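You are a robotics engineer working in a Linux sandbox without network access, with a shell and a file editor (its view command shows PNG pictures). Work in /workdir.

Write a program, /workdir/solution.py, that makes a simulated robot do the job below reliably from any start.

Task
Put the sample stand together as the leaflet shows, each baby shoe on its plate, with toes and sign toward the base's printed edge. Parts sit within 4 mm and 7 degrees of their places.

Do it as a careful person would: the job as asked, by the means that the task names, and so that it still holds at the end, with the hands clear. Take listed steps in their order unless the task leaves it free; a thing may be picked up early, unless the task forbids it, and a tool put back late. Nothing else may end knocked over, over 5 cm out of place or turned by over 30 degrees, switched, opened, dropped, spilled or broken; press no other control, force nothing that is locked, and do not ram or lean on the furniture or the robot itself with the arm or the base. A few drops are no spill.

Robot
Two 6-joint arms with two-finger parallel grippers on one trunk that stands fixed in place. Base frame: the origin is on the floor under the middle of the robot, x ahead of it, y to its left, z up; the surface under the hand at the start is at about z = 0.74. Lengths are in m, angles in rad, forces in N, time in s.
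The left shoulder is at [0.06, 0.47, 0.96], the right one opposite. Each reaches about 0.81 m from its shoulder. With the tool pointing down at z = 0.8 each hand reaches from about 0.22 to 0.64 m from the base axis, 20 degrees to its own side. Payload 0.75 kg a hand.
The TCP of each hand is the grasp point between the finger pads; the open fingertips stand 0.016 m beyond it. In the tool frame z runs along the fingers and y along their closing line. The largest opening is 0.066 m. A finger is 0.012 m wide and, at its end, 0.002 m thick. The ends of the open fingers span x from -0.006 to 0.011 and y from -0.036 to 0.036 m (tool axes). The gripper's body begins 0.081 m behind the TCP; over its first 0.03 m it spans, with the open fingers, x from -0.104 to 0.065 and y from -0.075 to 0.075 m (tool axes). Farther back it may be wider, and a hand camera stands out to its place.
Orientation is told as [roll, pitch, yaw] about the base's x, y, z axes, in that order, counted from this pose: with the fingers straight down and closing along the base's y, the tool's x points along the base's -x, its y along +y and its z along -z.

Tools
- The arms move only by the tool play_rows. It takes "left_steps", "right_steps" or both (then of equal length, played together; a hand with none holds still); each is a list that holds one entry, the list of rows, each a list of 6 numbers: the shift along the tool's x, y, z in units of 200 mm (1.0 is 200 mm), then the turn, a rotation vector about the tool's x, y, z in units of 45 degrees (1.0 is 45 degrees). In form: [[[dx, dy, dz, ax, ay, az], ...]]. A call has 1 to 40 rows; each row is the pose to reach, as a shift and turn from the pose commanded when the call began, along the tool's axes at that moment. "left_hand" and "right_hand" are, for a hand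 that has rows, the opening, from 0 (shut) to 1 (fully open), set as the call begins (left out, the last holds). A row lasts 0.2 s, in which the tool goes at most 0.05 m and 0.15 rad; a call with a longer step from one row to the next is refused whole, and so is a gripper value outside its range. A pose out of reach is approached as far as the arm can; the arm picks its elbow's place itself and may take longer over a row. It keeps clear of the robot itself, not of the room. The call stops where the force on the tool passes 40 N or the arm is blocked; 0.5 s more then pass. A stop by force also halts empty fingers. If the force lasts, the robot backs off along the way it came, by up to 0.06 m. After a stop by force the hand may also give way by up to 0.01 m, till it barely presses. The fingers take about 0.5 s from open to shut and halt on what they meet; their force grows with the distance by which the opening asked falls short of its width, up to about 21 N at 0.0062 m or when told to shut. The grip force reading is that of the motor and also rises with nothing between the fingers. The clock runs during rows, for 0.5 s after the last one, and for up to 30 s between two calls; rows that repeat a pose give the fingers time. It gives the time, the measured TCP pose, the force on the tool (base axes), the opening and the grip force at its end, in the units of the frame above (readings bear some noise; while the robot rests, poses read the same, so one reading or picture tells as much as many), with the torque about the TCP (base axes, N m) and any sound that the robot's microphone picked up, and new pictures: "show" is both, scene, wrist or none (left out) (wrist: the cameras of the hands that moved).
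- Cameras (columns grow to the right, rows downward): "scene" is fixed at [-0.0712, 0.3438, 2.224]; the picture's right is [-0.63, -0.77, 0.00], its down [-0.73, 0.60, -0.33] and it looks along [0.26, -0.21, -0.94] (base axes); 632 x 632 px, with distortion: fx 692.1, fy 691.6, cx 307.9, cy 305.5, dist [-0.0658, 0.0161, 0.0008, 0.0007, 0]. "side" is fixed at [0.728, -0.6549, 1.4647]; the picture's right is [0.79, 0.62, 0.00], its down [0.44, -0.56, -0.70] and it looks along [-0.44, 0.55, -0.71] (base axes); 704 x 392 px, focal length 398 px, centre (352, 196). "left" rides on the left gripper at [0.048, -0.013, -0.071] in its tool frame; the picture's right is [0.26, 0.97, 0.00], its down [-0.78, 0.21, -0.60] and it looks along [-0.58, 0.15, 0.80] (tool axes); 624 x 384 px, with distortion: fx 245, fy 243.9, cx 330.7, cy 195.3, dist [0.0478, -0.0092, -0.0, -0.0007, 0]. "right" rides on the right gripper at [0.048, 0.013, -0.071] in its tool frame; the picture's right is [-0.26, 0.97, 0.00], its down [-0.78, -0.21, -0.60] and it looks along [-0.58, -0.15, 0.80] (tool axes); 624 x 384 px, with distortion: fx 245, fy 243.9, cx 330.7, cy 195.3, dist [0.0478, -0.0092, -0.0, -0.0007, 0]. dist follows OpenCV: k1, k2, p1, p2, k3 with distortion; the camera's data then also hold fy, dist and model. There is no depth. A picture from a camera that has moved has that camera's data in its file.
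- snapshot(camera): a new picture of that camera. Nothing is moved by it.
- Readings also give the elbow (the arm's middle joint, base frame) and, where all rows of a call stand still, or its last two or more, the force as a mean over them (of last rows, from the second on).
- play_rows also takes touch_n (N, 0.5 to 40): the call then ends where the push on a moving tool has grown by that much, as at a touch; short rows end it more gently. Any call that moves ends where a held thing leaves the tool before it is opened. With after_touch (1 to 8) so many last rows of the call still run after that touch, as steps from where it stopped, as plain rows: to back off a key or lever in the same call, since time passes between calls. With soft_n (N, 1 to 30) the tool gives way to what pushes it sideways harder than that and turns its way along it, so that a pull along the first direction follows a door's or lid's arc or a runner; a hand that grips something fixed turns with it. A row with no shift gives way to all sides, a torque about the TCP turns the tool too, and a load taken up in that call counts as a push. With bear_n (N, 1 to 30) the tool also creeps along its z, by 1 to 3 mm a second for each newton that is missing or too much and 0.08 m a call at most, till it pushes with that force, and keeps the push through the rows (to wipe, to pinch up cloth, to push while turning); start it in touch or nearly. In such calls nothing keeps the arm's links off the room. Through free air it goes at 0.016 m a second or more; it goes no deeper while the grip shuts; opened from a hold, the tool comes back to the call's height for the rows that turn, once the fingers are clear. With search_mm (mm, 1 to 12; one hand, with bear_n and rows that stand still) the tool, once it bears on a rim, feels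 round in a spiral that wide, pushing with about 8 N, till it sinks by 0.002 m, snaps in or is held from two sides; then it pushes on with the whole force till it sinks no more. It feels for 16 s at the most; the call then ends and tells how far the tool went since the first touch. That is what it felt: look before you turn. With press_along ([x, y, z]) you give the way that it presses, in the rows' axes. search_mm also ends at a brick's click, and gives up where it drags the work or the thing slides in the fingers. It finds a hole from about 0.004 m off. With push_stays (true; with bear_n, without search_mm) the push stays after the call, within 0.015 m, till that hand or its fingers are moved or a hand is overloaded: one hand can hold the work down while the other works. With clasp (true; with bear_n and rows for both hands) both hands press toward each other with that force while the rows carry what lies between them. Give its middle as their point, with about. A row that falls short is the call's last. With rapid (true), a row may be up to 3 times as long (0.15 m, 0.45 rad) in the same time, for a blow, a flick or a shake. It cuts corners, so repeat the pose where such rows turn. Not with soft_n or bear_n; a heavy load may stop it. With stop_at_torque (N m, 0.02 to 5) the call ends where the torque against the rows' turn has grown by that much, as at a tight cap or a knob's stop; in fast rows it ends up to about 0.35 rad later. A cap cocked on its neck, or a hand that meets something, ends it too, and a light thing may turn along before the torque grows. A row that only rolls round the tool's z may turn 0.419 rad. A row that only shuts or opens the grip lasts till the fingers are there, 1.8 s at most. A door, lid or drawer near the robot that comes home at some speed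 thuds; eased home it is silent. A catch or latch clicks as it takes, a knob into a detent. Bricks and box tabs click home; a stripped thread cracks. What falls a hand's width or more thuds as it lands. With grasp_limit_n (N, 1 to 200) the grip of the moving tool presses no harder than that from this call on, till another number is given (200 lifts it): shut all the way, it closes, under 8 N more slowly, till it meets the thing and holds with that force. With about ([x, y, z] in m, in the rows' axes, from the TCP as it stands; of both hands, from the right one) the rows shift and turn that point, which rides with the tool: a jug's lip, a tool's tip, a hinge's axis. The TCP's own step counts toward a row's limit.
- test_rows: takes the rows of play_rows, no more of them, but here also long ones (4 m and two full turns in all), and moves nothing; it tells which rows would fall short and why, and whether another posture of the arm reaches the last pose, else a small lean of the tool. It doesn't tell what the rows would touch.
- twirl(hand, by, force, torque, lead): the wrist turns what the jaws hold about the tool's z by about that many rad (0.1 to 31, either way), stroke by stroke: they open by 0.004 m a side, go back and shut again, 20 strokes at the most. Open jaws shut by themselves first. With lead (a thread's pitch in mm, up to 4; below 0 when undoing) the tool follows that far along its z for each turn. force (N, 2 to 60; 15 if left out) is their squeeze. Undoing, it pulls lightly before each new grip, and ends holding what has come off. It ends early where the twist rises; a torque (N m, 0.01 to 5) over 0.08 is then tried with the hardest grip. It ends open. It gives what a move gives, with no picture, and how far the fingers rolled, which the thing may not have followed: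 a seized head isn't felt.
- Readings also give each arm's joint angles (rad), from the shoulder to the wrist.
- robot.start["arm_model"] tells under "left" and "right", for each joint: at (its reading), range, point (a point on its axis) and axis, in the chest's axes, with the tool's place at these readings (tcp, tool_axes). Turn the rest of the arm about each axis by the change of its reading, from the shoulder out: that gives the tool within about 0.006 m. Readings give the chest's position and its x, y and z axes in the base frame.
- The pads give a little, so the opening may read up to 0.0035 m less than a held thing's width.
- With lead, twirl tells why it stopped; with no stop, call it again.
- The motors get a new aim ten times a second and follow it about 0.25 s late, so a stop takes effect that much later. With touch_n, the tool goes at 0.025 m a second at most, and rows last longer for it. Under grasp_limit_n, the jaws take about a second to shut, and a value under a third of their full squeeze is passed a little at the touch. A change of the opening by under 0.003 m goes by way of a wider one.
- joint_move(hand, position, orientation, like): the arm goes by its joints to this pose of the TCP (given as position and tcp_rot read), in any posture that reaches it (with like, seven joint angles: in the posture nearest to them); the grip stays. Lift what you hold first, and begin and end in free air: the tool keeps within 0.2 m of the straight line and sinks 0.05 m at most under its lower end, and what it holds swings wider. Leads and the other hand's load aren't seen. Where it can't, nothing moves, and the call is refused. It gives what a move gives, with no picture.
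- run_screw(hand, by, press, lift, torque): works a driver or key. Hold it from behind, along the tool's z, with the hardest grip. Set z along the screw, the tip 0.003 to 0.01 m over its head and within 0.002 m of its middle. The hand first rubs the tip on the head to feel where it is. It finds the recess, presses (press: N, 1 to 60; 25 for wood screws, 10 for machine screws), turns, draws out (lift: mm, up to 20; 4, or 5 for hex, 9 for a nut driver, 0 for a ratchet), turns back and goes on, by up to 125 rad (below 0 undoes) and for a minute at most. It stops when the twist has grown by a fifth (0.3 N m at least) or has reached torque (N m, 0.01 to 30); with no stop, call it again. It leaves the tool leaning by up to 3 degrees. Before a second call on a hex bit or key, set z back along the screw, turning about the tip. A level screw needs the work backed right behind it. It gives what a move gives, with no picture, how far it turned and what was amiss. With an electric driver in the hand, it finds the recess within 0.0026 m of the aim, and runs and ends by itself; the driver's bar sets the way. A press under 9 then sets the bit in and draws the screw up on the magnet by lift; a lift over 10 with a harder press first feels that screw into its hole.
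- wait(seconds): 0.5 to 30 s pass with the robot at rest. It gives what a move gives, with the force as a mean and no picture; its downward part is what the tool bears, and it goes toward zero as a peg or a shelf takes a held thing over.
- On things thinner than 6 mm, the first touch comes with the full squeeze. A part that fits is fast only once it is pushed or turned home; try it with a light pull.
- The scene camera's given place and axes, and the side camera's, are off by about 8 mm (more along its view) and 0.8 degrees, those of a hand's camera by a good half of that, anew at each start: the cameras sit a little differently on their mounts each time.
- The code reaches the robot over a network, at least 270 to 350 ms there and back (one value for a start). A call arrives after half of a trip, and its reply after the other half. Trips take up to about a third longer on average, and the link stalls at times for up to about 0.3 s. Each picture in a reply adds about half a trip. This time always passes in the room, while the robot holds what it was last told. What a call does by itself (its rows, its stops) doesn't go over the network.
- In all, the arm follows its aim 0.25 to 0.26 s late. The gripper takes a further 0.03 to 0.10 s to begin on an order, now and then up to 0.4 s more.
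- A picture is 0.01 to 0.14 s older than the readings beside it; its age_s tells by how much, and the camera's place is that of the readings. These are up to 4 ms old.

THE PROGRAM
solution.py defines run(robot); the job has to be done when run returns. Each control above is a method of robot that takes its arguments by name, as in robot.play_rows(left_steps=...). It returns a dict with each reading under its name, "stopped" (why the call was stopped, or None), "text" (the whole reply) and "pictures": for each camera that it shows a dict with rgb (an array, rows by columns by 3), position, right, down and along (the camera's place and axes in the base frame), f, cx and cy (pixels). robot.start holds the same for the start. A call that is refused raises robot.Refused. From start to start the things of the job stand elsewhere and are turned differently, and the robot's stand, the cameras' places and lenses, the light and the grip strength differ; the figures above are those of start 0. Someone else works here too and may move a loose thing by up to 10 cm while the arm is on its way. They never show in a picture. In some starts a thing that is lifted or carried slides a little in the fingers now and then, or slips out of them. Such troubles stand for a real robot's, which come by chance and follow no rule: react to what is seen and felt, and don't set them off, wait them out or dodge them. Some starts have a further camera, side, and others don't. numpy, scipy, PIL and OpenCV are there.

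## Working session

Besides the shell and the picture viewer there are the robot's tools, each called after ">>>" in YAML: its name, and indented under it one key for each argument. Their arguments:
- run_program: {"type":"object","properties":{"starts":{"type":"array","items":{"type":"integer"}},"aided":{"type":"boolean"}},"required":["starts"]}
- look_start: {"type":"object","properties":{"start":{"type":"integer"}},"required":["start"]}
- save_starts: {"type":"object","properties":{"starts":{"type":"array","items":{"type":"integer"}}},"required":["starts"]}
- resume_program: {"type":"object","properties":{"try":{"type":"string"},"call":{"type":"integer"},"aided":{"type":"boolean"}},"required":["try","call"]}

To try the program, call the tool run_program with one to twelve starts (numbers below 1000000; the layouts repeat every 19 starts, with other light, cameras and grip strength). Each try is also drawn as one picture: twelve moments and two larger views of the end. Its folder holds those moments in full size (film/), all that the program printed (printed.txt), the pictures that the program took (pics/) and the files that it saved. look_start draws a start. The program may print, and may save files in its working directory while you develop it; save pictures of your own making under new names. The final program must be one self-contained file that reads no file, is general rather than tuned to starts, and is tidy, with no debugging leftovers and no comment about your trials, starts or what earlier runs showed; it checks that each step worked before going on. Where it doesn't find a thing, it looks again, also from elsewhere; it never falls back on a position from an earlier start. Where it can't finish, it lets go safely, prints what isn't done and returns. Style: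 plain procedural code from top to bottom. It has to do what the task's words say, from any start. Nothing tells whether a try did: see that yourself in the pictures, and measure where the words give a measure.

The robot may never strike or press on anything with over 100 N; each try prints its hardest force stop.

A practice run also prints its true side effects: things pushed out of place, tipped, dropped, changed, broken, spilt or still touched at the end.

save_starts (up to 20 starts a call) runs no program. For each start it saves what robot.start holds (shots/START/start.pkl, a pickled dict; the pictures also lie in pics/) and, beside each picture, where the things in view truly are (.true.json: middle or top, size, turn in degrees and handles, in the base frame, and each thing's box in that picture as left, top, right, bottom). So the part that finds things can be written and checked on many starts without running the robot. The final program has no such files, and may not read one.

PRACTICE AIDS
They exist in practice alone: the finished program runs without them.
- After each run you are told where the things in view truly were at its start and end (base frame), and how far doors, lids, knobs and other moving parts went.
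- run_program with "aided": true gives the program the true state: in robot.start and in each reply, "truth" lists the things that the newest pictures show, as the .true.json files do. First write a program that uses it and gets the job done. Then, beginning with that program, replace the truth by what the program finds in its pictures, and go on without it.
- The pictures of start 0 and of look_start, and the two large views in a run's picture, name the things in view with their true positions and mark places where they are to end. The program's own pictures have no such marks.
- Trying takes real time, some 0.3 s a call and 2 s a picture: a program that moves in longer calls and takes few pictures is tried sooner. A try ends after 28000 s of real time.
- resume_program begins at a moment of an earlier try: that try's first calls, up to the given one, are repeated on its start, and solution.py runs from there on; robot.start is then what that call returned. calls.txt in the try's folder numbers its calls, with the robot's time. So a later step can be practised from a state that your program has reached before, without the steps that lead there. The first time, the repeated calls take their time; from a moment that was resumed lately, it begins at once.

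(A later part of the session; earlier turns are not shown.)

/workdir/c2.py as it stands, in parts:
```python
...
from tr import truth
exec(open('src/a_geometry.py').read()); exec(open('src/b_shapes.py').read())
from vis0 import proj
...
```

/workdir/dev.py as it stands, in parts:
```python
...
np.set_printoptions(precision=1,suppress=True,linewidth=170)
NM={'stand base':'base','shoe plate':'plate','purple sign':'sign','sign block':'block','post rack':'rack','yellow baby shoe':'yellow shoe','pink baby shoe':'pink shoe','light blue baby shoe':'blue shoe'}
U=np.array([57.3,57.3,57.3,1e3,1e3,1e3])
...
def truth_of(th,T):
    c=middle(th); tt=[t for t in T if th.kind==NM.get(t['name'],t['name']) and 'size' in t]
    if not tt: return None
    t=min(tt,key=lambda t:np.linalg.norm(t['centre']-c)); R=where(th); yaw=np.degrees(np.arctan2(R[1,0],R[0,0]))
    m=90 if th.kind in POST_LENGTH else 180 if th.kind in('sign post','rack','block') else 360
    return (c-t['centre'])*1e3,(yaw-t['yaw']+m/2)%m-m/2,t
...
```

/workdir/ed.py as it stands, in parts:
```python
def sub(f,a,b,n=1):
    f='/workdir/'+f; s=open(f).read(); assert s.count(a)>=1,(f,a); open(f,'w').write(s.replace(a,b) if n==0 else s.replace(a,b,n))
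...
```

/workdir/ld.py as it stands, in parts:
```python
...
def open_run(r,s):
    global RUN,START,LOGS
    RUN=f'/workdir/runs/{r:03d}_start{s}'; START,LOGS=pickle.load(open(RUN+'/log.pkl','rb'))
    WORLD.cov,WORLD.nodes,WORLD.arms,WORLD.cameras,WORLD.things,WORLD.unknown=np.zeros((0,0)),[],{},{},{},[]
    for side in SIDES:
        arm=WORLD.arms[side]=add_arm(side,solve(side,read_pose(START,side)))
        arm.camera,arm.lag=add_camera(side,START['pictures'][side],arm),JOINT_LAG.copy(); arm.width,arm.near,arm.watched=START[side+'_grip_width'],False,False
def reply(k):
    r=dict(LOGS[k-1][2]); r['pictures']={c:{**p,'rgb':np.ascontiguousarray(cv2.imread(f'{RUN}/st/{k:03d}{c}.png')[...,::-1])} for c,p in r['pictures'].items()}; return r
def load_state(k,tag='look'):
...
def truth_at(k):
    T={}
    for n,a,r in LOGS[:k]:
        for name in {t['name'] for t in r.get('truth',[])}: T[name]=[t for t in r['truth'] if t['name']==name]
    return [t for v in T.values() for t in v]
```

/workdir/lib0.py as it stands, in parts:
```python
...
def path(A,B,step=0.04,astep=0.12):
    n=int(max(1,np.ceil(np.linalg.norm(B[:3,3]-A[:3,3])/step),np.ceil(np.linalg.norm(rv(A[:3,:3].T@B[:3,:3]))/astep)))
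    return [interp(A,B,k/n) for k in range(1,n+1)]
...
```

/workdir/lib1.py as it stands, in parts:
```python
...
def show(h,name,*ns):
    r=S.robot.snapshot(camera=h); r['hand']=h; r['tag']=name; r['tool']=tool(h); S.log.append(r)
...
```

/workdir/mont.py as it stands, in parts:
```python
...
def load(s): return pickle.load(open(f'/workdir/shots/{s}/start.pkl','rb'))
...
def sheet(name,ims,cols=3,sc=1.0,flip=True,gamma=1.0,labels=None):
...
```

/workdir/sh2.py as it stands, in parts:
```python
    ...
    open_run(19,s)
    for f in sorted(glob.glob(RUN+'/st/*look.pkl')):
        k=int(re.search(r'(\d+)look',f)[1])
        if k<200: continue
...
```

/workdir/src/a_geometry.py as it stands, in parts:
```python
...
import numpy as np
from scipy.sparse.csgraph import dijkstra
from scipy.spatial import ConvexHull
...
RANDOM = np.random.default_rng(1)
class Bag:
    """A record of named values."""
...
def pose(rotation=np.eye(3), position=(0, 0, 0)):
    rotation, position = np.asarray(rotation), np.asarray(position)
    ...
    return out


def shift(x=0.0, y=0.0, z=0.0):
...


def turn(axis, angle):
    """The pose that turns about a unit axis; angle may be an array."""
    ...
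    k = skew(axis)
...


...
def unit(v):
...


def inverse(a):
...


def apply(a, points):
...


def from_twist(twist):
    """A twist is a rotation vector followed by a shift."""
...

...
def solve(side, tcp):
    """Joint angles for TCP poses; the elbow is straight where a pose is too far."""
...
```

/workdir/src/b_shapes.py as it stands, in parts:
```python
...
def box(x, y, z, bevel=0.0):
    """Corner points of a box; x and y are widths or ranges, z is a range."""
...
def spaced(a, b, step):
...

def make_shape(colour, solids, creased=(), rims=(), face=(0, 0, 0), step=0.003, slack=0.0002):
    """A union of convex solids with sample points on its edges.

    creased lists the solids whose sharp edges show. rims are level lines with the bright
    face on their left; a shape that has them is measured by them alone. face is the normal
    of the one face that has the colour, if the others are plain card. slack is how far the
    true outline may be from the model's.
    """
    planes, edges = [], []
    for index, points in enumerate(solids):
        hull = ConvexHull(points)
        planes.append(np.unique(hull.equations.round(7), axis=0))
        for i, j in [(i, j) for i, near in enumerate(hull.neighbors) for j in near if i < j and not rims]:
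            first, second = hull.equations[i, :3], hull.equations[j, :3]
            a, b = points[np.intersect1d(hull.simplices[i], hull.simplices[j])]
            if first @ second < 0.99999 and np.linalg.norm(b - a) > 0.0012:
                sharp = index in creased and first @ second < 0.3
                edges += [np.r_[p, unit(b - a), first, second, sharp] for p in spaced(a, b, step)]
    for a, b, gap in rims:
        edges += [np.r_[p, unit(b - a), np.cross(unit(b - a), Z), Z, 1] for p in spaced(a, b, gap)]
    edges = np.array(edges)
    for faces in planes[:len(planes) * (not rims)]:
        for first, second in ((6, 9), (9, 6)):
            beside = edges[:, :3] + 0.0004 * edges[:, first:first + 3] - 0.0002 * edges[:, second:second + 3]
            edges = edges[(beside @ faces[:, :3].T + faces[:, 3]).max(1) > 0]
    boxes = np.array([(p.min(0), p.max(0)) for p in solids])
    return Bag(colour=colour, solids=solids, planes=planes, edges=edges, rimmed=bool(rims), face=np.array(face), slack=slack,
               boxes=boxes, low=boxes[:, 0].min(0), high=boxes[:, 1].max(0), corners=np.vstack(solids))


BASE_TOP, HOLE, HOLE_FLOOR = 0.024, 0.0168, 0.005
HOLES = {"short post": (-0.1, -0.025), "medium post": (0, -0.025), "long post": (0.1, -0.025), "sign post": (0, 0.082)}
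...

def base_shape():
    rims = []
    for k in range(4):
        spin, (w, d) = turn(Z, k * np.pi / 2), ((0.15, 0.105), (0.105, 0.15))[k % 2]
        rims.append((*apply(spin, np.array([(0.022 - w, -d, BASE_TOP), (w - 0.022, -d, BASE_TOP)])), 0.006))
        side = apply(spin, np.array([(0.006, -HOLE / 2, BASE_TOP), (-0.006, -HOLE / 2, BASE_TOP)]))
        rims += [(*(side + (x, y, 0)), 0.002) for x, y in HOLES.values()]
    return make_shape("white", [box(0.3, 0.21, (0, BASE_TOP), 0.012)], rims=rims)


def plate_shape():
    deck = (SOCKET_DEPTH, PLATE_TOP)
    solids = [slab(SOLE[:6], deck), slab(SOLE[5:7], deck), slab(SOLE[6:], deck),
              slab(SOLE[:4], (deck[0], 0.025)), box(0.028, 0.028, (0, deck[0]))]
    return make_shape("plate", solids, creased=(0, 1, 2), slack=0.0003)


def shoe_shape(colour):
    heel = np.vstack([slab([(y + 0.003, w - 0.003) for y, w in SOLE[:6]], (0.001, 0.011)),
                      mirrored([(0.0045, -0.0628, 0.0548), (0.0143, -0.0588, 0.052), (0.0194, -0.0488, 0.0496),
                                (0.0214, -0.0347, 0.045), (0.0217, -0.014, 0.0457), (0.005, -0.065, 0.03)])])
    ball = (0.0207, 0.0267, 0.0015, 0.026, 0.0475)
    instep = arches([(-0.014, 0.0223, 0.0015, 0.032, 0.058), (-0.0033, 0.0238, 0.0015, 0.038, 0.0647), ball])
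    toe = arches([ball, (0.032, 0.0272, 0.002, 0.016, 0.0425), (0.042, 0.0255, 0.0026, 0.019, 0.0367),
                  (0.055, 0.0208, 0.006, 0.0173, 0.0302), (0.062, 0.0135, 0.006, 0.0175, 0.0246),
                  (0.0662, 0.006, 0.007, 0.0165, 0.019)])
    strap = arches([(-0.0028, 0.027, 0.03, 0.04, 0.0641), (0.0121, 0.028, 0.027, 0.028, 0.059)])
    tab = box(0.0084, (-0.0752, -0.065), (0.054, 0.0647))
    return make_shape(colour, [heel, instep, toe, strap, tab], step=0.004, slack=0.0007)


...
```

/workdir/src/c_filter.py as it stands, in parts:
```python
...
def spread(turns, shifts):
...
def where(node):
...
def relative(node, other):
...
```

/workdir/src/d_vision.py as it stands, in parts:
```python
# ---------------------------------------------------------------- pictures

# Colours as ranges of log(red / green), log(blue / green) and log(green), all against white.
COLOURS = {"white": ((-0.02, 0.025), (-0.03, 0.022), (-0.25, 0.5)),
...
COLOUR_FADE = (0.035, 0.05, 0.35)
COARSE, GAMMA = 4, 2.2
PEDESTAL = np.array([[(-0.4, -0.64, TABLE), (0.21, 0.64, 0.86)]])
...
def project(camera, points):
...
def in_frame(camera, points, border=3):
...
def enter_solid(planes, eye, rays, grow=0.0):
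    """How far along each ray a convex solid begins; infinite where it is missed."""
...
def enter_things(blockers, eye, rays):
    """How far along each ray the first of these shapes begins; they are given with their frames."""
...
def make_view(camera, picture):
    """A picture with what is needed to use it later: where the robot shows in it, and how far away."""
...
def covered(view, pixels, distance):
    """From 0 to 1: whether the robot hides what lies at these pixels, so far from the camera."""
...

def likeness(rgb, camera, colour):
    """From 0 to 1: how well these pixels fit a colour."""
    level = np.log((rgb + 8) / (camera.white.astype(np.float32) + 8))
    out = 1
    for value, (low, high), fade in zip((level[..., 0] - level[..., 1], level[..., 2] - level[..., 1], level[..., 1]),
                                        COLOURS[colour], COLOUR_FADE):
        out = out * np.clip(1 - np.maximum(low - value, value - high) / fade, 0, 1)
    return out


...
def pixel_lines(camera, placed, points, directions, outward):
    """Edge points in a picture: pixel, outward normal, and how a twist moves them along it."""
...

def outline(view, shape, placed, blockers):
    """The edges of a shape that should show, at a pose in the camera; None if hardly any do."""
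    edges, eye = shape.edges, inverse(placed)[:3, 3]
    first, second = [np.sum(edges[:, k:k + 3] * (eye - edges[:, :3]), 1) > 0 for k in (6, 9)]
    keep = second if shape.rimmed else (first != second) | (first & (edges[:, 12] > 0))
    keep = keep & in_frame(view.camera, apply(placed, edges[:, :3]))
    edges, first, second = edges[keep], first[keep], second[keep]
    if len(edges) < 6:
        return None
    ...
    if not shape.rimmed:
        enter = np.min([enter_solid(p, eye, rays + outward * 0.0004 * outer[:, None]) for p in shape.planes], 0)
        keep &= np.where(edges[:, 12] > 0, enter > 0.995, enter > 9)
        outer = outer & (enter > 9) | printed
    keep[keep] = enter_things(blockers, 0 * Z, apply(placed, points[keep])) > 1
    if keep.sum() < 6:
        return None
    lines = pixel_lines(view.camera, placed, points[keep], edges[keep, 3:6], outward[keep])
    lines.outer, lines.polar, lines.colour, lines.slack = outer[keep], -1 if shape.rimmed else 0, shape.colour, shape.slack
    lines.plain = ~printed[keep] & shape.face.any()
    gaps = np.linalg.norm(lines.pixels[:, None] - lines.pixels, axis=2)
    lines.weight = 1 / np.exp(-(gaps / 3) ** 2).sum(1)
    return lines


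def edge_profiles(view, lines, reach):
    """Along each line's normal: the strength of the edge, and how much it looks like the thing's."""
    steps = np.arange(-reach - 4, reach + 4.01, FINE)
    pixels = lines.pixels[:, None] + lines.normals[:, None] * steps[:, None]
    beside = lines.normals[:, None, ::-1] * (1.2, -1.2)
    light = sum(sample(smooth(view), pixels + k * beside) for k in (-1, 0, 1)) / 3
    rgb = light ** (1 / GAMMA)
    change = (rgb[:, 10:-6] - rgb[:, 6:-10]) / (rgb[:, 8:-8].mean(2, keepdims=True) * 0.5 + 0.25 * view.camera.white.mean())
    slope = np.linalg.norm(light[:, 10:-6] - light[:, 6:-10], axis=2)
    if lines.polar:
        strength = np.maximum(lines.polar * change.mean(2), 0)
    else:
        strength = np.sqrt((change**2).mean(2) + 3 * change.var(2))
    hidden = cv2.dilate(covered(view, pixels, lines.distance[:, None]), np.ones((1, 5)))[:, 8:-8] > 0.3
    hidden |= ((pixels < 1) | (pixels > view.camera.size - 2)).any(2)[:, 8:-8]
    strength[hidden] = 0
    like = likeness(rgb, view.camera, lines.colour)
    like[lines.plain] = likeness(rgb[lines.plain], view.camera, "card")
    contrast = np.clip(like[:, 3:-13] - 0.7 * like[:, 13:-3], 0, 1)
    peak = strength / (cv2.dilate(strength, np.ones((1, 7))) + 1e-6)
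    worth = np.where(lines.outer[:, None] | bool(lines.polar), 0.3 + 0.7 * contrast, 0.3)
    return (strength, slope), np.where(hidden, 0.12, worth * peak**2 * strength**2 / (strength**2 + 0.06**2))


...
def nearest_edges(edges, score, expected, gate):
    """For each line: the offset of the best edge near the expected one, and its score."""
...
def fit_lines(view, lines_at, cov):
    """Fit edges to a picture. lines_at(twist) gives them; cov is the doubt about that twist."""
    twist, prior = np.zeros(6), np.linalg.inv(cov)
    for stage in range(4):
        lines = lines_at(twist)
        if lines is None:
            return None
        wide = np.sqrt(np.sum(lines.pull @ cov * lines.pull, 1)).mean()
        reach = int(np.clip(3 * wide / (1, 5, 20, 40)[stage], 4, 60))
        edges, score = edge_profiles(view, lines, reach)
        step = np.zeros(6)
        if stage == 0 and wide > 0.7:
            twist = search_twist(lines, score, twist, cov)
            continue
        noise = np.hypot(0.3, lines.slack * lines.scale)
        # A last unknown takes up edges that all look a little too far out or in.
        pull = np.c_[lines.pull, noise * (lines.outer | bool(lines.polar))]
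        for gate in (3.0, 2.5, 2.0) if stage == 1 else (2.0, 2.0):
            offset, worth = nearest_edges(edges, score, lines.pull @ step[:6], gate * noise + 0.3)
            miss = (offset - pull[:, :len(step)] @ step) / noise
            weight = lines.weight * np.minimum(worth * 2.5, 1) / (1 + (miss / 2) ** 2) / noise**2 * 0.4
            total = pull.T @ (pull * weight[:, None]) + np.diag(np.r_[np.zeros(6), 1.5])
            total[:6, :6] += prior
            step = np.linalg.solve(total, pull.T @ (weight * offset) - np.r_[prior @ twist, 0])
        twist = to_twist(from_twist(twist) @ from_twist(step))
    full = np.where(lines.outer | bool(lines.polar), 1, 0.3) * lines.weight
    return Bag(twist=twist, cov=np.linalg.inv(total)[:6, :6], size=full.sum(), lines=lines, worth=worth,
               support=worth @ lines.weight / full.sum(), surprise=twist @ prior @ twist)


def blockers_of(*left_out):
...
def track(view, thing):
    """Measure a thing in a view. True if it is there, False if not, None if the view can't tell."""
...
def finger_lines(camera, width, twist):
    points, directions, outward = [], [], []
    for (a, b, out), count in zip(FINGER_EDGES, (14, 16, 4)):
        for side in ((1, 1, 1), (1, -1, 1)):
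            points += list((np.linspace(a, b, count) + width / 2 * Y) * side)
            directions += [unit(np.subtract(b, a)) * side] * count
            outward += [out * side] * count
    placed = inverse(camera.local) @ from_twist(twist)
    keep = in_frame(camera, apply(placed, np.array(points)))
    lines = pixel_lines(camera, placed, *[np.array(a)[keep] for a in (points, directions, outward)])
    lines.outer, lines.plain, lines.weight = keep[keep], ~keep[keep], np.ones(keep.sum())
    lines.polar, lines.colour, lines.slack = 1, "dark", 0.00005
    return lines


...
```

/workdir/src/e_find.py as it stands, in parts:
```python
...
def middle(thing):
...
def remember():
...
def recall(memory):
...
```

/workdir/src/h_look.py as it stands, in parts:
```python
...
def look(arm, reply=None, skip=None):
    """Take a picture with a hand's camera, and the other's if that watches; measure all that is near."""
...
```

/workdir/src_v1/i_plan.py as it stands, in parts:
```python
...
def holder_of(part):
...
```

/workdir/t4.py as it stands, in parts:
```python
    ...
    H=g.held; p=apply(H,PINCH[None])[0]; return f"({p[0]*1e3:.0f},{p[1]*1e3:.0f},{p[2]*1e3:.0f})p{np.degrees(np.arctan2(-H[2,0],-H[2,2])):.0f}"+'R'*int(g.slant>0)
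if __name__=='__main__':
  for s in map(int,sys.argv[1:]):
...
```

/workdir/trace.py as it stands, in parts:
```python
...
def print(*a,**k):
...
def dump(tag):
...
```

View /workdir/v/a.png

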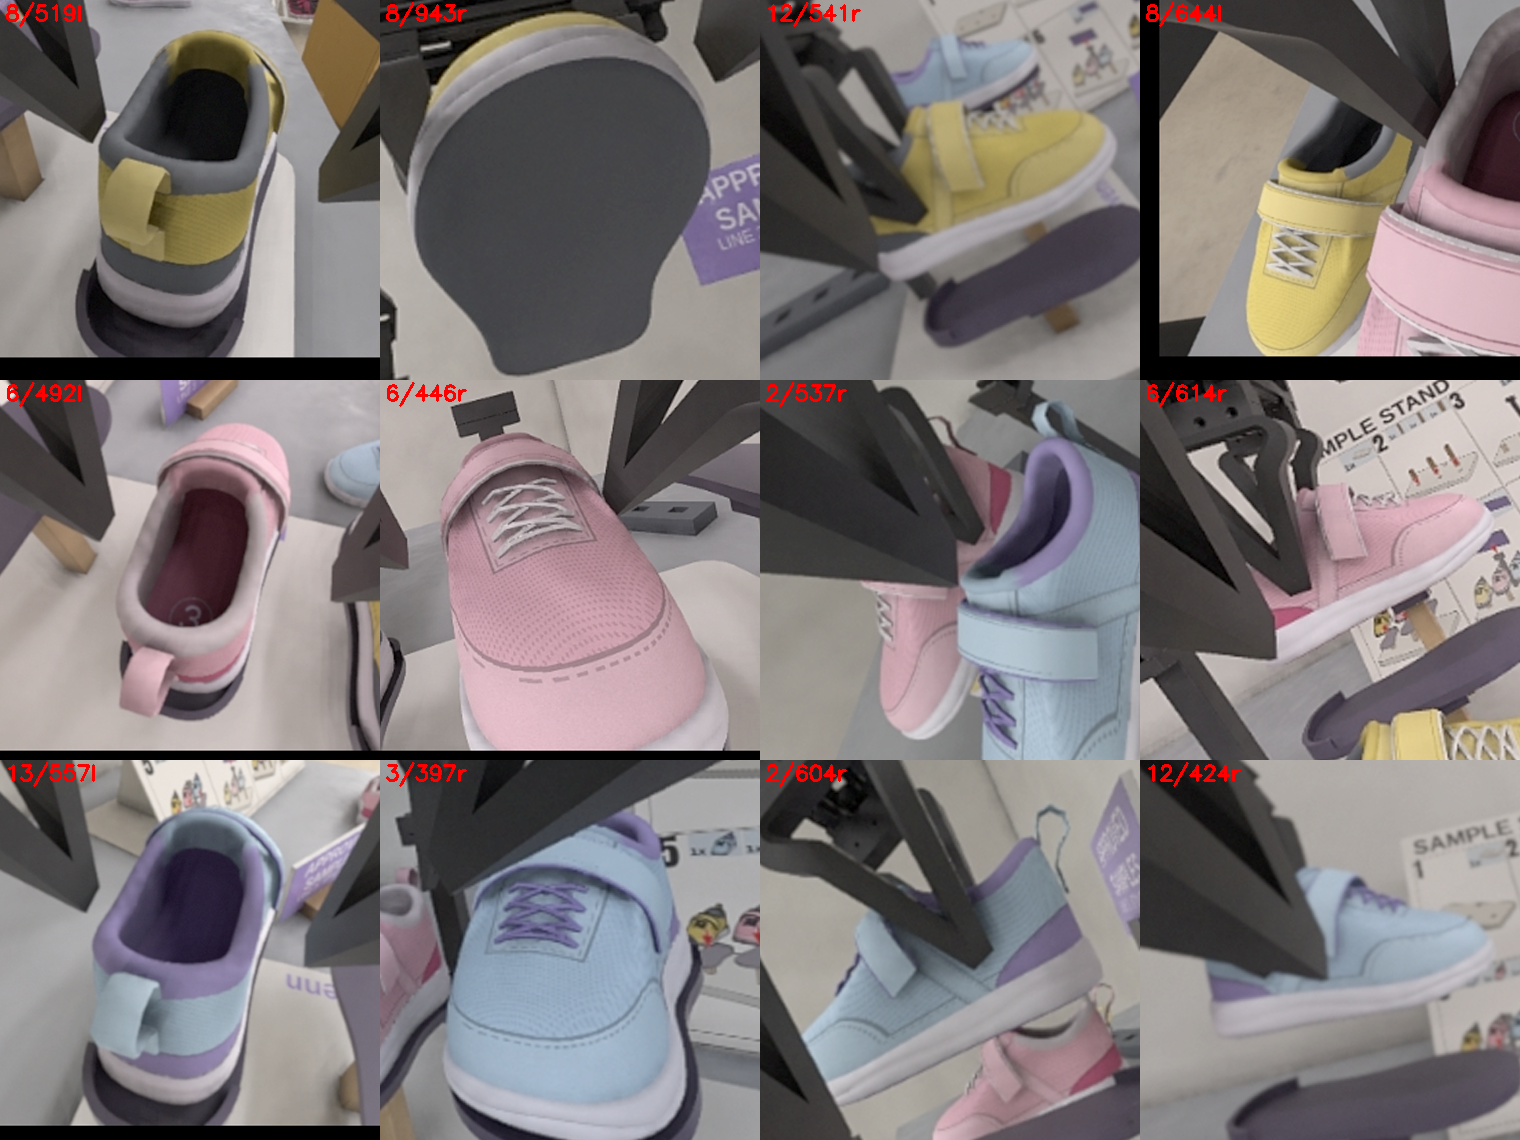

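```bash
cd /workdir; rm -rf src_v2; cp -r src src_v2; cat ed.py; cat > e1.py <<'E'
from ed import *
f='src/b_shapes.py'
s=open(f).read()
a=s.index('def make_shape('); b=s.index('BASE_TOP, HOLE')
s=s[:a]+'''def make_shape(colour, solids, creased=(), front=None, step=0.003, slack=0.0002):
    """A union of convex solids, with sample points on its edges.

    Each row of edges holds a point, the edge's direction, the normals of the faces to its left
    and right, and whether it shows between them; sides holds the colours of those faces.
    creased lists the solids whose sharp edges show. front is the normal of the one face that
    has the colour, if the others are plain card. slack is how far the model may be off.
    """
    planes, edges = [], []
    for index, points in enumerate(solids):
        hull = ConvexHull(points)
        planes.append(np.unique(hull.equations.round(7), axis=0))
        for i, j in [(i, j) for i, near in enumerate(hull.neighbors) for j in near if i < j]:
            left, right = hull.equations[i, :3], hull.equations[j, :3]
            a, b = points[np.intersect1d(hull.simplices[i], hull.simplices[j])]
            if left @ right < 0.99999 and np.linalg.norm(b - a) > 0.0012:
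                sharp = index in creased and left @ right < 0.3
                edges += [np.r_[p, unit(np.cross(left, right)), left, right, sharp] for p in spaced(a, b, step)]
    edges = np.array(edges)
    for faces in planes:
        for first, second in ((6, 9), (9, 6)):
            beside = edges[:, :3] + 0.0004 * edges[:, first:first + 3] - 0.0002 * edges[:, second:second + 3]
            edges = edges[(beside @ faces[:, :3].T + faces[:, 3]).max(1) > 0]
    sides = np.full((len(edges), 2), HUES.index(colour))
    if front is not None:
        sides[edges[:, 6:12].reshape(-1, 2, 3) @ front < 0.9] = HUES.index("card")
    boxes = np.array([(p.min(0), p.max(0)) for p in solids])
    return Bag(colour=colour, planes=planes, edges=edges, sides=sides, mesh=None, slack=slack,
               boxes=boxes, low=boxes[:, 0].min(0), high=boxes[:, 1].max(0), corners=np.vstack(solids))


def paint(shape, patches):
    """Give a shape a finer skin to be seen by: grids of points, closed in each row, with a colour for each cell."""
    edges, sides, triangles, hues = [], [], [], []
    for grid, cells in patches:
        a, b, c, d = grid[:-1], np.roll(grid, -1, 1)[:-1], np.roll(grid, -1, 1)[1:], grid[1:]
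        faces = np.dstack([unit(np.cross(c - a, d - b)), cells])
        for start, end, left, right in ((a[1:], b[1:], faces[1:], faces[:-1]), (d, a, faces, np.roll(faces, 1, 1))):
            for share in (0.25, 0.75):
                rows = [start + (end - start) * share, unit(end - start), left[..., :3], right[..., :3], left[..., 3] != right[..., 3]]
                edges.append(np.dstack(rows).reshape(-1, 13))
                sides.append(np.c_[left[..., 3].ravel(), right[..., 3].ravel()])
        triangles += [np.stack(corners, 2).reshape(-1, 3, 3) for corners in ((a, b, c), (a, c, d))]
        hues += [cells.ravel()] * 2
    shape.edges, shape.sides = np.vstack(edges), np.vstack(sides).astype(int)
    shape.mesh = np.vstack(triangles), np.concatenate(hues)
    return shape


'''+s[b:]
a=s.index('def base_shape('); b=s.index('def plate_shape(')
s=s[:a]+'''def base_shape():
    """The base is seen by the rims of its bright top and of its holes."""
    shape, rims = make_shape("white", [box(0.3, 0.21, (0, BASE_TOP), 0.012)]), []
    for k in range(4):
        spin, (w, d) = turn(Z, k * np.pi / 2), ((0.15, 0.105), (0.105, 0.15))[k % 2]
        rims.append((*apply(spin, np.array([(0.022 - w, -d, BASE_TOP), (w - 0.022, -d, BASE_TOP)])), 0.006))
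        side = apply(spin, np.array([(0.006, -HOLE / 2, BASE_TOP), (-0.006, -HOLE / 2, BASE_TOP)]))
        rims += [(*(side + (x, y, 0)), 0.002) for x, y in HOLES.values()]
    shape.edges = np.array([np.r_[p, unit(b - a), Z, Z, 1] for a, b, step in rims for p in spaced(a, b, step)])
    shape.sides = np.tile([HUES.index("white"), HUES.index("dark")], (len(shape.edges), 1))
    return shape


'''+s[b:]
s=s.replace('face=-Y','front=-Y')
s=s.replace('''    return make_shape(colour, [heel, instep, toe, strap, tab], step=0.004, slack=0.0007)
''','''    return paint(make_shape(colour, [heel, instep, toe, strap, tab], step=0.02, slack=0.0004), shoe_skin(colour))
''')
s=s.replace('''def shoe_shape(colour):''','''# One half of a shoe (mm): rings of points from the heel to the toe, going up from the sole and down inside.
SHOE_RINGS = np.array([
    [(0, -66, 0.3), (11, -62.5, 0.2), (19, -53.5, 0), (21, -36, 0), (21.5, -12, 0), (25, 10, 0), (27, 30, 0), (23.5, 48.5, 1.5), (13, 62, 3), (0, 66, 3.5)],
    [(0, -67, 2), (12, -63.5, 2), (20, -54, 2), (22, -36, 2), (22.5, -12, 2), (26, 10, 2), (28, 30, 2), (24.5, 49, 3.5), (14, 63, 5), (0, 67, 5.5)],
    [(0, -67, 10), (12, -63.5, 10), (20, -54, 10), (22, -36, 10), (22.5, -12, 9.5), (26, 10, 9), (28, 30, 9), (24.5, 49, 10), (14, 63, 11.5), (0, 67, 12)],
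    [(0, -66, 12), (11.3, -62.7, 12), (19, -53.5, 12), (21, -36, 12), (21.5, -12, 11), (25, 10, 10.5), (27, 30, 10.5), (23.5, 48.5, 11.5), (13, 62, 13), (0, 66, 13.5)],
    [(0, -65, 27), (11, -61.8, 26.5), (18.7, -53, 23), (21, -36, 13), (21.6, -12, 14), (25, 10, 17), (26.5, 29, 19), (22.5, 47, 20), (12, 59.5, 21), (0, 63, 21.5)],
    [(0, -64.5, 34), (11, -61, 33), (18.6, -52.5, 30), (21, -36, 23), (21.6, -12, 24), (24, 8, 28), (22.5, 24, 31), (17.5, 38, 32), (9, 47, 33), (0, 50, 33.5)],
    [(0, -63.5, 42), (10.8, -60.2, 40.5), (18.4, -52, 37), (20.6, -36, 32), (21, -14, 34), (21.5, 0, 40), (19, 11, 43), (14, 19, 45), (7, 24, 46), (0, 26, 46)],
    [(0, -62.5, 48.5), (10.5, -59.5, 47), (18, -51.5, 43.5), (20.2, -36, 39.5), (20, -20, 41), (19, -11, 49), (16, -6, 55), (11.5, -3.5, 59), (6, -2.5, 61), (0, -2, 61.5)],
    [(0, -63, 52), (10.8, -60, 50.5), (18.5, -51.7, 47), (20.8, -36, 43), (20.4, -20.8, 44), (18.6, -13, 51), (15.8, -8, 57), (11.3, -5.5, 61), (6, -4.5, 63), (0, -4, 63.5)],
    [(0, -60, 55), (9, -57.5, 53.5), (15.7, -50.5, 50), (17.8, -36, 46), (17.5, -22, 46.5), (16.3, -15.5, 51.5), (14, -11, 56.5), (10.3, -8.5, 60), (5.5, -7.5, 62), (0, -7, 62.5)],
    [(0, -57, 52), (7.3, -55, 50.5), (13, -49.3, 47), (14.8, -36, 43), (14.6, -21, 44), (14.3, -14, 49), (12.5, -9.5, 54), (9.3, -7, 57), (5, -6, 59), (0, -5.5, 59.5)],
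    [(0, -60, 44), (9, -57.5, 42.5), (15.5, -50.5, 39), (17.5, -36, 35), (17.5, -16, 36), (18, -3, 41), (16, 4, 45), (12, 9, 48), (6, 12, 50), (0, 13, 50)],
    [(0, -62, 12), (9, -59, 12), (16, -52, 12), (18, -36, 12), (18.5, -12, 12), (22, 10, 12), (22, 28, 12), (19, 42, 13), (10, 52, 15), (0, 55, 15)]], float)
# The back and front edges of the strap, from one side to the other.
STRAP = np.array([
    [(-25, -3, 26), (-24.5, -3, 40), (-19.5, -3, 54), (-10, -3, 62), (0, -3, 64.5), (10, -3, 62), (19.5, -3, 54), (24.5, -3, 40), (25, -3, 26)],
    [(-27, 12, 24), (-26, 12, 36), (-20.5, 12, 48), (-10.5, 12, 56), (0, 12, 58.5), (10.5, 12, 56), (20.5, 12, 48), (26, 12, 36), (27, 12, 24)]], float)
TRIMS = {"yellow": ("grey", "grey"), "pink": ("rose", "sole"), "blue": ("lilac", "lilac")}


def shoe_skin(colour):
    """The upper with its sole, heel patch, collar and dark inside; the strap; the loop at the heel."""
    upper, sole, heel, collar, dark = [HUES.index(name) for name in (colour, "sole", *TRIMS[colour], "dark")]
    rings = np.hstack([SHOE_RINGS, SHOE_RINGS[:, -2::-1] * (-1, 1, 1)]) * (1, 1, 1) / 1000
    rings[:, [0, 9, 18], 0] = 0
    grid = CubicSpline(np.arange(19), rings, axis=1, bc_type="periodic")(np.arange(54) / 3)
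    grid = np.vstack([grid[:1] * (0, 1, 1), grid, grid[-1:] * (0, 1, 1)])
    column = np.minimum(np.arange(54), np.arange(54)[::-1])
    rows = [dark] + [sole] * 3 + [np.where(column < 9, heel, upper)] + [upper] * 3 + [np.where(column < 15, collar, upper)] * 4 + [dark] * 2
    band = CubicSpline(np.arange(9), STRAP / 1000, axis=1)(np.linspace(0, 8, 21))
    band = np.stack([band[0], band[1], *((band[::-1] - 0.03 * Z) * (0.9, 1, 0.9) + 0.03 * Z)], 1)
    loop = np.array([[(x, y, z) for y, z in ((-64, 38), (-61, 56), (-67, 66), (-74, 61))] for x in (-4, -4.01, 4.01, 4)]) / 1000
    return [(grid, np.array([np.broadcast_to(row, 54) for row in rows])), (band, np.full((20, 4), upper))]


def shoe_shape(colour):''')
s=s.replace('''    loop = np.array([[(x, y, z) for y, z in ((-64, 38), (-61, 56), (-67, 66), (-74, 61))] for x in (-4, -4.01, 4.01, 4)]) / 1000
''','')
v=open('src/d_vision.py').read()
a=v.index('# Colours as ranges'); b=v.index('COARSE, GAMMA')
col='''# ---------------------------------------------------------------- colours
# Ranges of log(red / green), log(blue / green) and log(green), all against white. A line
# between two colours is known by the one that comes first here.

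COLOURS = {"yellow": ((0.04, 0.15), (-0.9, -0.33), (-1.4, 0.2)),
           "pink": ((0.15, 0.42), (0.02, 0.2), (-1.2, 0.1)),
           "blue": ((-0.25, -0.11), (0.07, 0.22), (-1.1, 0.2)),
           "sign": ((0.05, 0.2), (0.24, 0.6), (-1.1, -0.1)),
           "rose": ((0.5, 0.9), (0.15, 0.4), (-1.6, -0.5)),
           "lilac": ((0.03, 0.15), (0.18, 0.4), (-1.1, -0.2)),
           "sole": ((-0.02, 0.05), (-0.02, 0.06), (-0.6, 0.5)),
           "grey": ((-0.06, 0.01), (0.0, 0.08), (-1.3, -0.5)),
           "white": ((-0.02, 0.025), (-0.03, 0.022), (-0.25, 0.5)),
           "paper": ((-0.02, 0.025), (-0.03, 0.022), (-0.3, 0.5)),
           "card": ((-0.02, 0.03), (-0.03, 0.03), (-0.5, 0.5)),
           "wood": ((0.15, 0.3), (-0.4, -0.17), (-1.2, -0.1)),
           "plate": ((0.03, 0.11), (0.12, 0.28), (-1.6, -0.55)),
           "black": ((-0.04, 0.035), (-0.03, 0.09), (-2.6, -1.15)),
           "slate": ((-0.08, -0.02), (0.05, 0.13), (-1.4, -0.75)),
           "dark": ((-1, 1), (-1, 1), (-9, -0.85))}
HUES, RANGES, COLOUR_FADE = list(COLOURS), np.array(list(COLOURS.values()), np.float32), (0.035, 0.05, 0.35)

'''
v=v[:a]+v[b:]
open(f,'w').write(col+s)
v=v.replace('''def likeness(rgb, camera, colour):
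    """From 0 to 1: how well these pixels fit a colour."""''','''def likeness(rgb, camera, colour):
    """From 0 to 1: how well these pixels fit a colour, given by name or by its index for each."""
    ranges = RANGES[HUES.index(colour) if isinstance(colour, str) else colour]''')
v=v.replace('''    for value, (low, high), fade in zip((level[..., 0] - level[..., 1], level[..., 2] - level[..., 1], level[..., 1]),
                                        COLOURS[colour], COLOUR_FADE):
        out = out * np.clip(1 - np.maximum(low - value, value - high) / fade, 0, 1)''','''    for k, value in enumerate((level[..., 0] - level[..., 1], level[..., 2] - level[..., 1], level[..., 1])):
        out = out * np.clip(1 - np.maximum(ranges[..., k, 0] - value, value - ranges[..., k, 1]) / COLOUR_FADE[k], 0, 1)''')
a=v.index('def outline('); b=v.index('def edge_profiles(')
v=v[:a]+'''def first_hit(shape, eye, rays):
    """How far along each ray a shape begins, and its colour there; -1 where it is missed."""
    if shape.mesh is None:
        depth = np.min([enter_solid(planes, eye, rays) for planes in shape.planes], 0)
        return depth, np.where(depth < 9, HUES.index(shape.colour), -1)
    corners = shape.mesh[0] - eye
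    walls = np.cross(np.roll(corners, -1, 1), corners)
    volume = np.sum(walls[:, 0] * corners[:, 2], 1)
    a, b, c = [rays.astype(np.float32) @ walls[volume > 0, k].T.astype(np.float32) for k in range(3)]
    depth = np.where((a > 0) & (b > 0) & (c > 0), volume[volume > 0] / (np.abs(a + b + c) + 1e-15), np.inf)
    return depth.min(1), np.where(depth.min(1) < 9, shape.mesh[1][volume > 0][depth.argmin(1)], -1)


def outline(view, shape, placed, blockers):
    """The edges of a shape that should show, at a pose in the camera; None if hardly any do."""
    edges, eye = shape.edges, inverse(placed)[:3, 3]
    left, right = [np.sum(edges[:, k:k + 3] * (eye - edges[:, :3]), 1) > 0 for k in (6, 9)]
    index = np.flatnonzero((left != right) | (left & (edges[:, 12] > 0)))
    index = index[in_frame(view.camera, apply(placed, edges[index, :3]))]
    if len(index) < 6:
        return None
    points, directions, sides, left, right = edges[index, :3], edges[index, 3:6], shape.sides[index], left[index], right[index]
    by_left, rays = left & ~(right & (sides[:, 1] < sides[:, 0])), points - eye
    outward = unit(np.cross(rays, directions)) * np.where(by_left, 1, -1)[:, None]
    hues, beyond = np.where(by_left[:, None], sides, sides[:, ::-1]).T
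    depth, behind = first_hit(shape, eye, rays + outward * 0.0004 * (left != right)[:, None])
    outer = hues != np.where(left == right, beyond, behind)
    keep = (depth > 0.995) & (outer | (edges[index, 12] > 0)) & (np.abs(np.sum(unit(rays) * directions, 1)) < 0.96)
    keep &= covered(view, project(view.camera, apply(placed, points))[None], np.linalg.norm(rays, axis=1))[0] < 0.01
    keep[keep] = enter_things(blockers, 0 * Z, apply(placed, points[keep])) > 1
    if keep.sum() < 6:
        return None
    lines = pixel_lines(view.camera, placed, points[keep], directions[keep], outward[keep])
    lines.outer, lines.hues, lines.polar, lines.slack = outer[keep], hues[keep], -(shape.colour == "white"), shape.slack
    lines.index = index[keep]
    gaps = np.linalg.norm(lines.pixels[:, None] - lines.pixels, axis=2)
    lines.weight = 1 / np.exp(-(gaps / 3) ** 2).sum(1)
    return lines


'''+v[b:]
v=v.replace('''    like = likeness(rgb, view.camera, lines.colour)
    like[lines.plain] = likeness(rgb[lines.plain], view.camera, "card")
''','''    like = likeness(rgb, view.camera, lines.hues[:, None])
''')
v=v.replace('lines.outer[:, None] | bool(lines.polar)','lines.outer[:, None]').replace('(lines.outer | bool(lines.polar))','lines.outer').replace('lines.outer | bool(lines.polar)','lines.outer')
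v=v.replace('''    lines.outer, lines.plain, lines.weight = keep[keep], ~keep[keep], np.ones(keep.sum())
    lines.polar, lines.colour, lines.slack = 1, "dark", 0.00005''','''    lines.outer, lines.hues, lines.weight = keep[keep], np.full(keep.sum(), HUES.index("dark")), np.ones(keep.sum())
    lines.polar, lines.slack = 1, 0.00005''')
open('src/d_vision.py','w').write(v)
sub('src/a_geometry.py','from scipy.sparse','from scipy.interpolate import CubicSpline\nfrom scipy.sparse')
E
python3 e1.py; cat > t9.py <<'E'
import sys
src=sys.argv[1]
exec(open('ld.py').read().replace('/src/','/'+src+'/'))
import re
open_run(19,3); out=[]
for f in sorted(glob.glob(RUN+'/st/*look.pkl'))[5::9]:
    k=int(re.search(r'(\d+)look',f)[1]); load_state(k); r=reply(k)
    for c,p in r['pictures'].items():
        v=make_view(WORLD.cameras[c],p)
        for t in WORLD.things.values():
            if t.known and 'shoe' not in t.kind and t.kind!='block':
                m=remember(); RANDOM=np.random.default_rng(1); s=track(v,t); recall(m)
                if s is not None: out.append((k,t.name,s,round(t.fit.support,2),round(t.fit.size)))
pickle.dump(out,open(src+'.pkl','wb'))
E
python3 t9.py src_v2; python3 t9.py src; python3 -c "
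import pickle
a={x[:2]:x[2:] for x in pickle.load(open('src_v2.pkl','rb'))};b={x[:2]:x[2:] for x in pickle.load(open('src.pkl','rb'))}
print(len(a),len(b))
for k in a:
    if k not in b or abs(a[k][1]-b[k][1])>.03 or abs(a[k][2]-b[k][2])>4: print(k,a[k],b.get(k))"
```

```text
def sub(f,a,b,n=1):
    f='/workdir/'+f; s=open(f).read(); assert s.count(a)>=1,(f,a); open(f,'w').write(s.replace(a,b) if n==0 else s.replace(a,b,n))
def block(f,a,b,new):
    f='/workdir/'+f; s=open(f).read(); i=s.index(a); j=s.index(b,i+1) if b else len(s); open(f,'w').write(s[:i]+new+s[j:])
42 42
```

```bash
cd /workdir; cat > ds.py <<'E'
exec(open('ld.py').read())
import re
D=[]
for s in (2,3,4,6,8,11,12,13):
    open_run(19,s); done=set()
    for f in sorted(glob.glob(RUN+'/st/*look.pkl')):
        k=int(re.search(r'(\d+)look',f)[1]); load_state(k)
        if not WORLD.things.get('base') or not WORLD.things['base'].known: continue
        ks=[k]+[kk for kk in (k+1,k+2) if kk<=len(LOGS) and all(LOGS[j-1][0]=='snapshot' for j in range(k+1,kk+1))]
        for kk in ks:
            for c,p in LOGS[kk-1][2]['pictures'].items():
                if c=='scene' or (kk,c) in done: continue
                done.add((kk,c)); cam=WORLD.cameras[c]; T=LOGS[kk-1][2].get('truth',[])
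                for t in WORLD.things.values():
                    if 'shoe' not in t.kind or not t.known: continue
                    e=truth_of(t,T); P=relative(t,cam); d=np.linalg.norm(middle(t)-where(cam)[:3,3])
                    if not e or d>.27 or np.linalg.norm(e[0])>25 or in_frame(cam,apply(P,t.shape.corners)).mean()<.6: continue
                    eb=truth_of(WORLD.things['base'],truth_at(kk)); tr=e[2]
                    TP=shift(*eb[0]/1e3)@pose(position=tr['centre'])@turn(Z,np.radians(tr['yaw']))@shift(0,.0036,-.033)
                    D.append(dict(s=s,k=k,kk=kk,c=c,kind=t.kind,d=d,held=holder_of(t) and holder_of(t).side,tilt=tr['tilt'],P=P,TP=inverse(where(cam))@TP,eye=unit(inverse(P)[:3,3]-(0,0,.03)),placed=t.parent is not None,size=tr['size']))
pickle.dump(D,open('shoe_ds.pkl','wb')); print(len(D),sum(not x['held'] and x['tilt']==0 for x in D),{tuple(x['size']) for x in D if x['tilt']==0 and not x['held']})
print(tr)
E
python3 ds.py
```

```text
1750 994 {(0.058, 0.145, 0.067)}
{'name': 'yellow baby shoe', 'centre': [0.404, 0.157, 0.839], 'size': [0.058, 0.145, 0.067], 'yaw': -175.0, 'tilt': 0, 'foot_top_z': [0.806, 0.873]}
```

```bash
cd /workdir; cat > ba.py <<'E'
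exec(open('ld.py').read())
D=pickle.load(open('shoe_ds.pkl','rb'))
def choose(c,n):
    ch=[min(c,key=lambda i:i['d'])]; E=np.array([i['eye'] for i in c]); d=np.array([i['d'] for i in c]); gap=np.linalg.norm(E-ch[0]['eye'],axis=1)
    for _ in range(n-1):
        j=np.argmax((gap+.02)/d); ch.append(c[j]); gap=np.minimum(gap,np.linalg.norm(E-E[j],axis=1)); gap[j]=-1
    return ch
def load_views(ch):
    cur=None
    for x in sorted(ch,key=lambda x:x['s']):
        if x['s']!=cur: open_run(19,x['s']); cur=x['s']
        load_state(x['k']); cam=WORLD.cameras[x['c']]; x['view']=make_view(cam,reply(x['kk'])['pictures'][x['c']]); t=WORLD.things[x['kind']]
        x['blk']=[(sh,inverse(where(cam))@fr) for sh,fr in blockers_of(t)]
        x['prior']=x['TP'] if x['placed'] and not x['held'] else x['P']; x['sig']=spread(.012,.001) if x['placed'] and not x['held'] else spread(.03,.003)
        if x['held']: x['sig']=spread(.08,.006)
        x['pose']=x['prior']
def params(): return np.r_[SHOE_RINGS.ravel(),STRAP.ravel()]
def set_params(p,only=False):
    SHOE_RINGS[:]=p[:SHOE_RINGS.size].reshape(SHOE_RINGS.shape); STRAP[:]=p[SHOE_RINGS.size:].reshape(STRAP.shape)
    for c in ('yellow','pink','blue')[:1 if only else 3]: paint(SHAPES[c+' shoe'],shoe_skin(c))
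def show(xs,name='a',size=380,cols=4):
    ims=[];lab=[]
    for x in xs:
        f=x['fit']; px=f.lines.pixels; m=(px.min(0)+px.max(0))/2; r=np.ptp(px,axis=0).max()*.58; k=size/(2*r)
        M=np.array([[1,0,r-m[0]],[0,1,r-m[1]]])*k; im=(255*(cv2.warpAffine(x['view'].rgb,M,(size,size),flags=cv2.INTER_CUBIC)/255.)**.7).astype(np.uint8)
        for u,w in zip(px,f.worth): cv2.circle(im,tuple(int(a) for a in np.round(M@np.r_[u,1]*16)),16,(0,255,0) if w>.4 else (0,80,255) if w>.12 else (255,0,0),-1,cv2.LINE_AA,4)
        ims.append(im[::-1,::-1]); lab.append(f"{x['s']}/{x['kk']} {f.support:.2f}")
    sheet(name,ims,cols=cols,sc=1,flip=False,labels=lab)
if __name__=='__main__':
    ch=[]
    for kind in SHOE_PLATES:
        ch+=choose([x for x in D if x['kind']==kind and not x['held'] and x['tilt']==0],60)
        ch+=choose([x for x in D if x['kind']==kind and x['held'] and x['held']!=x['c'] and np.linalg.norm(x['P'][:3,3]-x['TP'][:3,3])<.006],14)
    load_views(ch)
    if os.path.exists('shoe_p.pkl') and 'fresh' not in sys.argv: set_params(pickle.load(open('shoe_p.pkl','rb')))
    p0=params(); p=p0.copy(); n=len(p); E0=SHAPES['yellow shoe'].edges[:,:3].copy(); J=np.zeros((len(E0),3,n),np.float32)
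    for i in range(n):
        q=p0.copy(); q[i]+=.1; set_params(q,True); J[:,:,i]=(SHAPES['yellow shoe'].edges[:,:3]-E0)/.1
    set_params(p0)
    idx=np.arange(n); R=idx[:SHOE_RINGS.size].reshape(SHOE_RINGS.shape); S=idx[SHOE_RINGS.size:].reshape(STRAP.shape); I=np.eye(n)
    reg=[I/2.0]+[I[a.ravel()]/s-I[b.ravel()]/s for a,b,s in ((R[1:],R[:-1],.7),(R[:,1:],R[:,:-1],1.0),(S[:,1:],S[:,:-1],1.0),(S[1],S[0],1.0))]+[I[R[0,2:7,2]]/.05,I[R[:,[0,9],0].ravel()]/.01]
    reg=np.vstack(reg); reg=reg.T@reg
    for it,slack in enumerate([float(a)/1e3 for a in sys.argv[1].split(',')]):
        A=reg.copy(); b=-reg@(p-p0); sup=[]; res=[]
        for x in ch:
            sh=SHAPES[x['kind']]; sh.slack=slack; v=x['view']; cov=np.diag(x['sig']**2)
            f=fit_lines(v,lambda tw:outline(v,sh,x['prior']@from_twist(tw),x['blk']),cov*(2 if it<2 else 1.5)); x['fit']=f
            if f is None or f.size<15: continue
            sup.append(f.support)
            if f.support<.25: continue
            x['pose']=x['prior']@from_twist(f.twist); L=outline(v,sh,x['pose'],x['blk']); noise=np.hypot(.3,slack*L.scale)
            ed,sc=edge_profiles(v,L,int(np.clip(noise.max()*5,5,25))); off,w=nearest_edges(ed,sc,0*noise,2.5*noise+.3)
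            W=L.weight*np.minimum(w*2.5,1)/(1+(off/noise/2)**2)/np.hypot(.3,.0005*L.scale)**2*.1
            Js=np.einsum('ij,ijk->ik',L.pull[:,3:],J[L.index]); Jp=L.pull
            Hp=Jp.T@(Jp*W[:,None])+np.linalg.inv(cov); gp=Jp.T@(W*off)-np.linalg.inv(cov)@f.twist; C=Js.T@(Jp*W[:,None])
            A+=Js.T@(Js*W[:,None])-C@np.linalg.solve(Hp,C.T); b+=Js.T@(W*off)-C@np.linalg.solve(Hp,gp); res+=list(np.abs(off/L.scale)[w>.3])
        p=p+np.linalg.solve(A,b); set_params(p)
        tw=np.array([x['fit'].twist for x in ch if x['fit'] and x['placed'] and not x['held']])*U
        print(it,'support',np.percentile(sup,[10,50,90])*100,'res mm %.2f'%(np.mean(res)*1e3),'twist',np.median(tw,0),tw.std(0),flush=True)
    pickle.dump(p,open('shoe_p.pkl','wb'))
    g=[x for x in ch if x['fit'] and x['fit'].size>15]
    show([x for kind in SHOE_PLATES for x in choose([x for x in g if x['kind']==kind and x['d']<.2],4)])
    pickle.dump([{k:v for k,v in x.items() if k not in('view','blk','fit')} for x in g if x['fit'].support>.35],open('shoe_fit.pkl','wb'))
E
time python3 ba.py 1.0,1.0,0.8,0.7,0.5 fresh
```

```text
0 support [40.2 56.  68.1] res mm 1.00 twist [-0.4 -0.1 -0.  -0.  -0.1  1.7] [0.8 0.5 0.6 0.9 1.1 1.2]
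1 support [47.4 64.5 75.4] res mm 0.78 twist [-0.2 -0.  -0.  -0.1 -0.   1.1] [0.5 0.4 0.4 0.7 0.8 0.8]
2 support [51.4 67.7 78.3] res mm 0.58 twist [-0.1 -0.1 -0.1 -0.1 -0.1  1. ] [0.4 0.4 0.4 0.7 0.8 0.7]
3 support [52.  67.6 77.7] res mm 0.49 twist [-0.1 -0.1 -0.  -0.1 -0.1  1. ] [0.4 0.4 0.4 0.7 0.7 0.7]
4 support [50.9 65.4 75.3] res mm 0.41 twist [-0.1 -0.1 -0.  -0.1  0.   1.1] [0.4 0.4 0.5 0.8 0.8 0.7]
real	1m25.395s
user	1m13.142s
sys	0m12.215s
```

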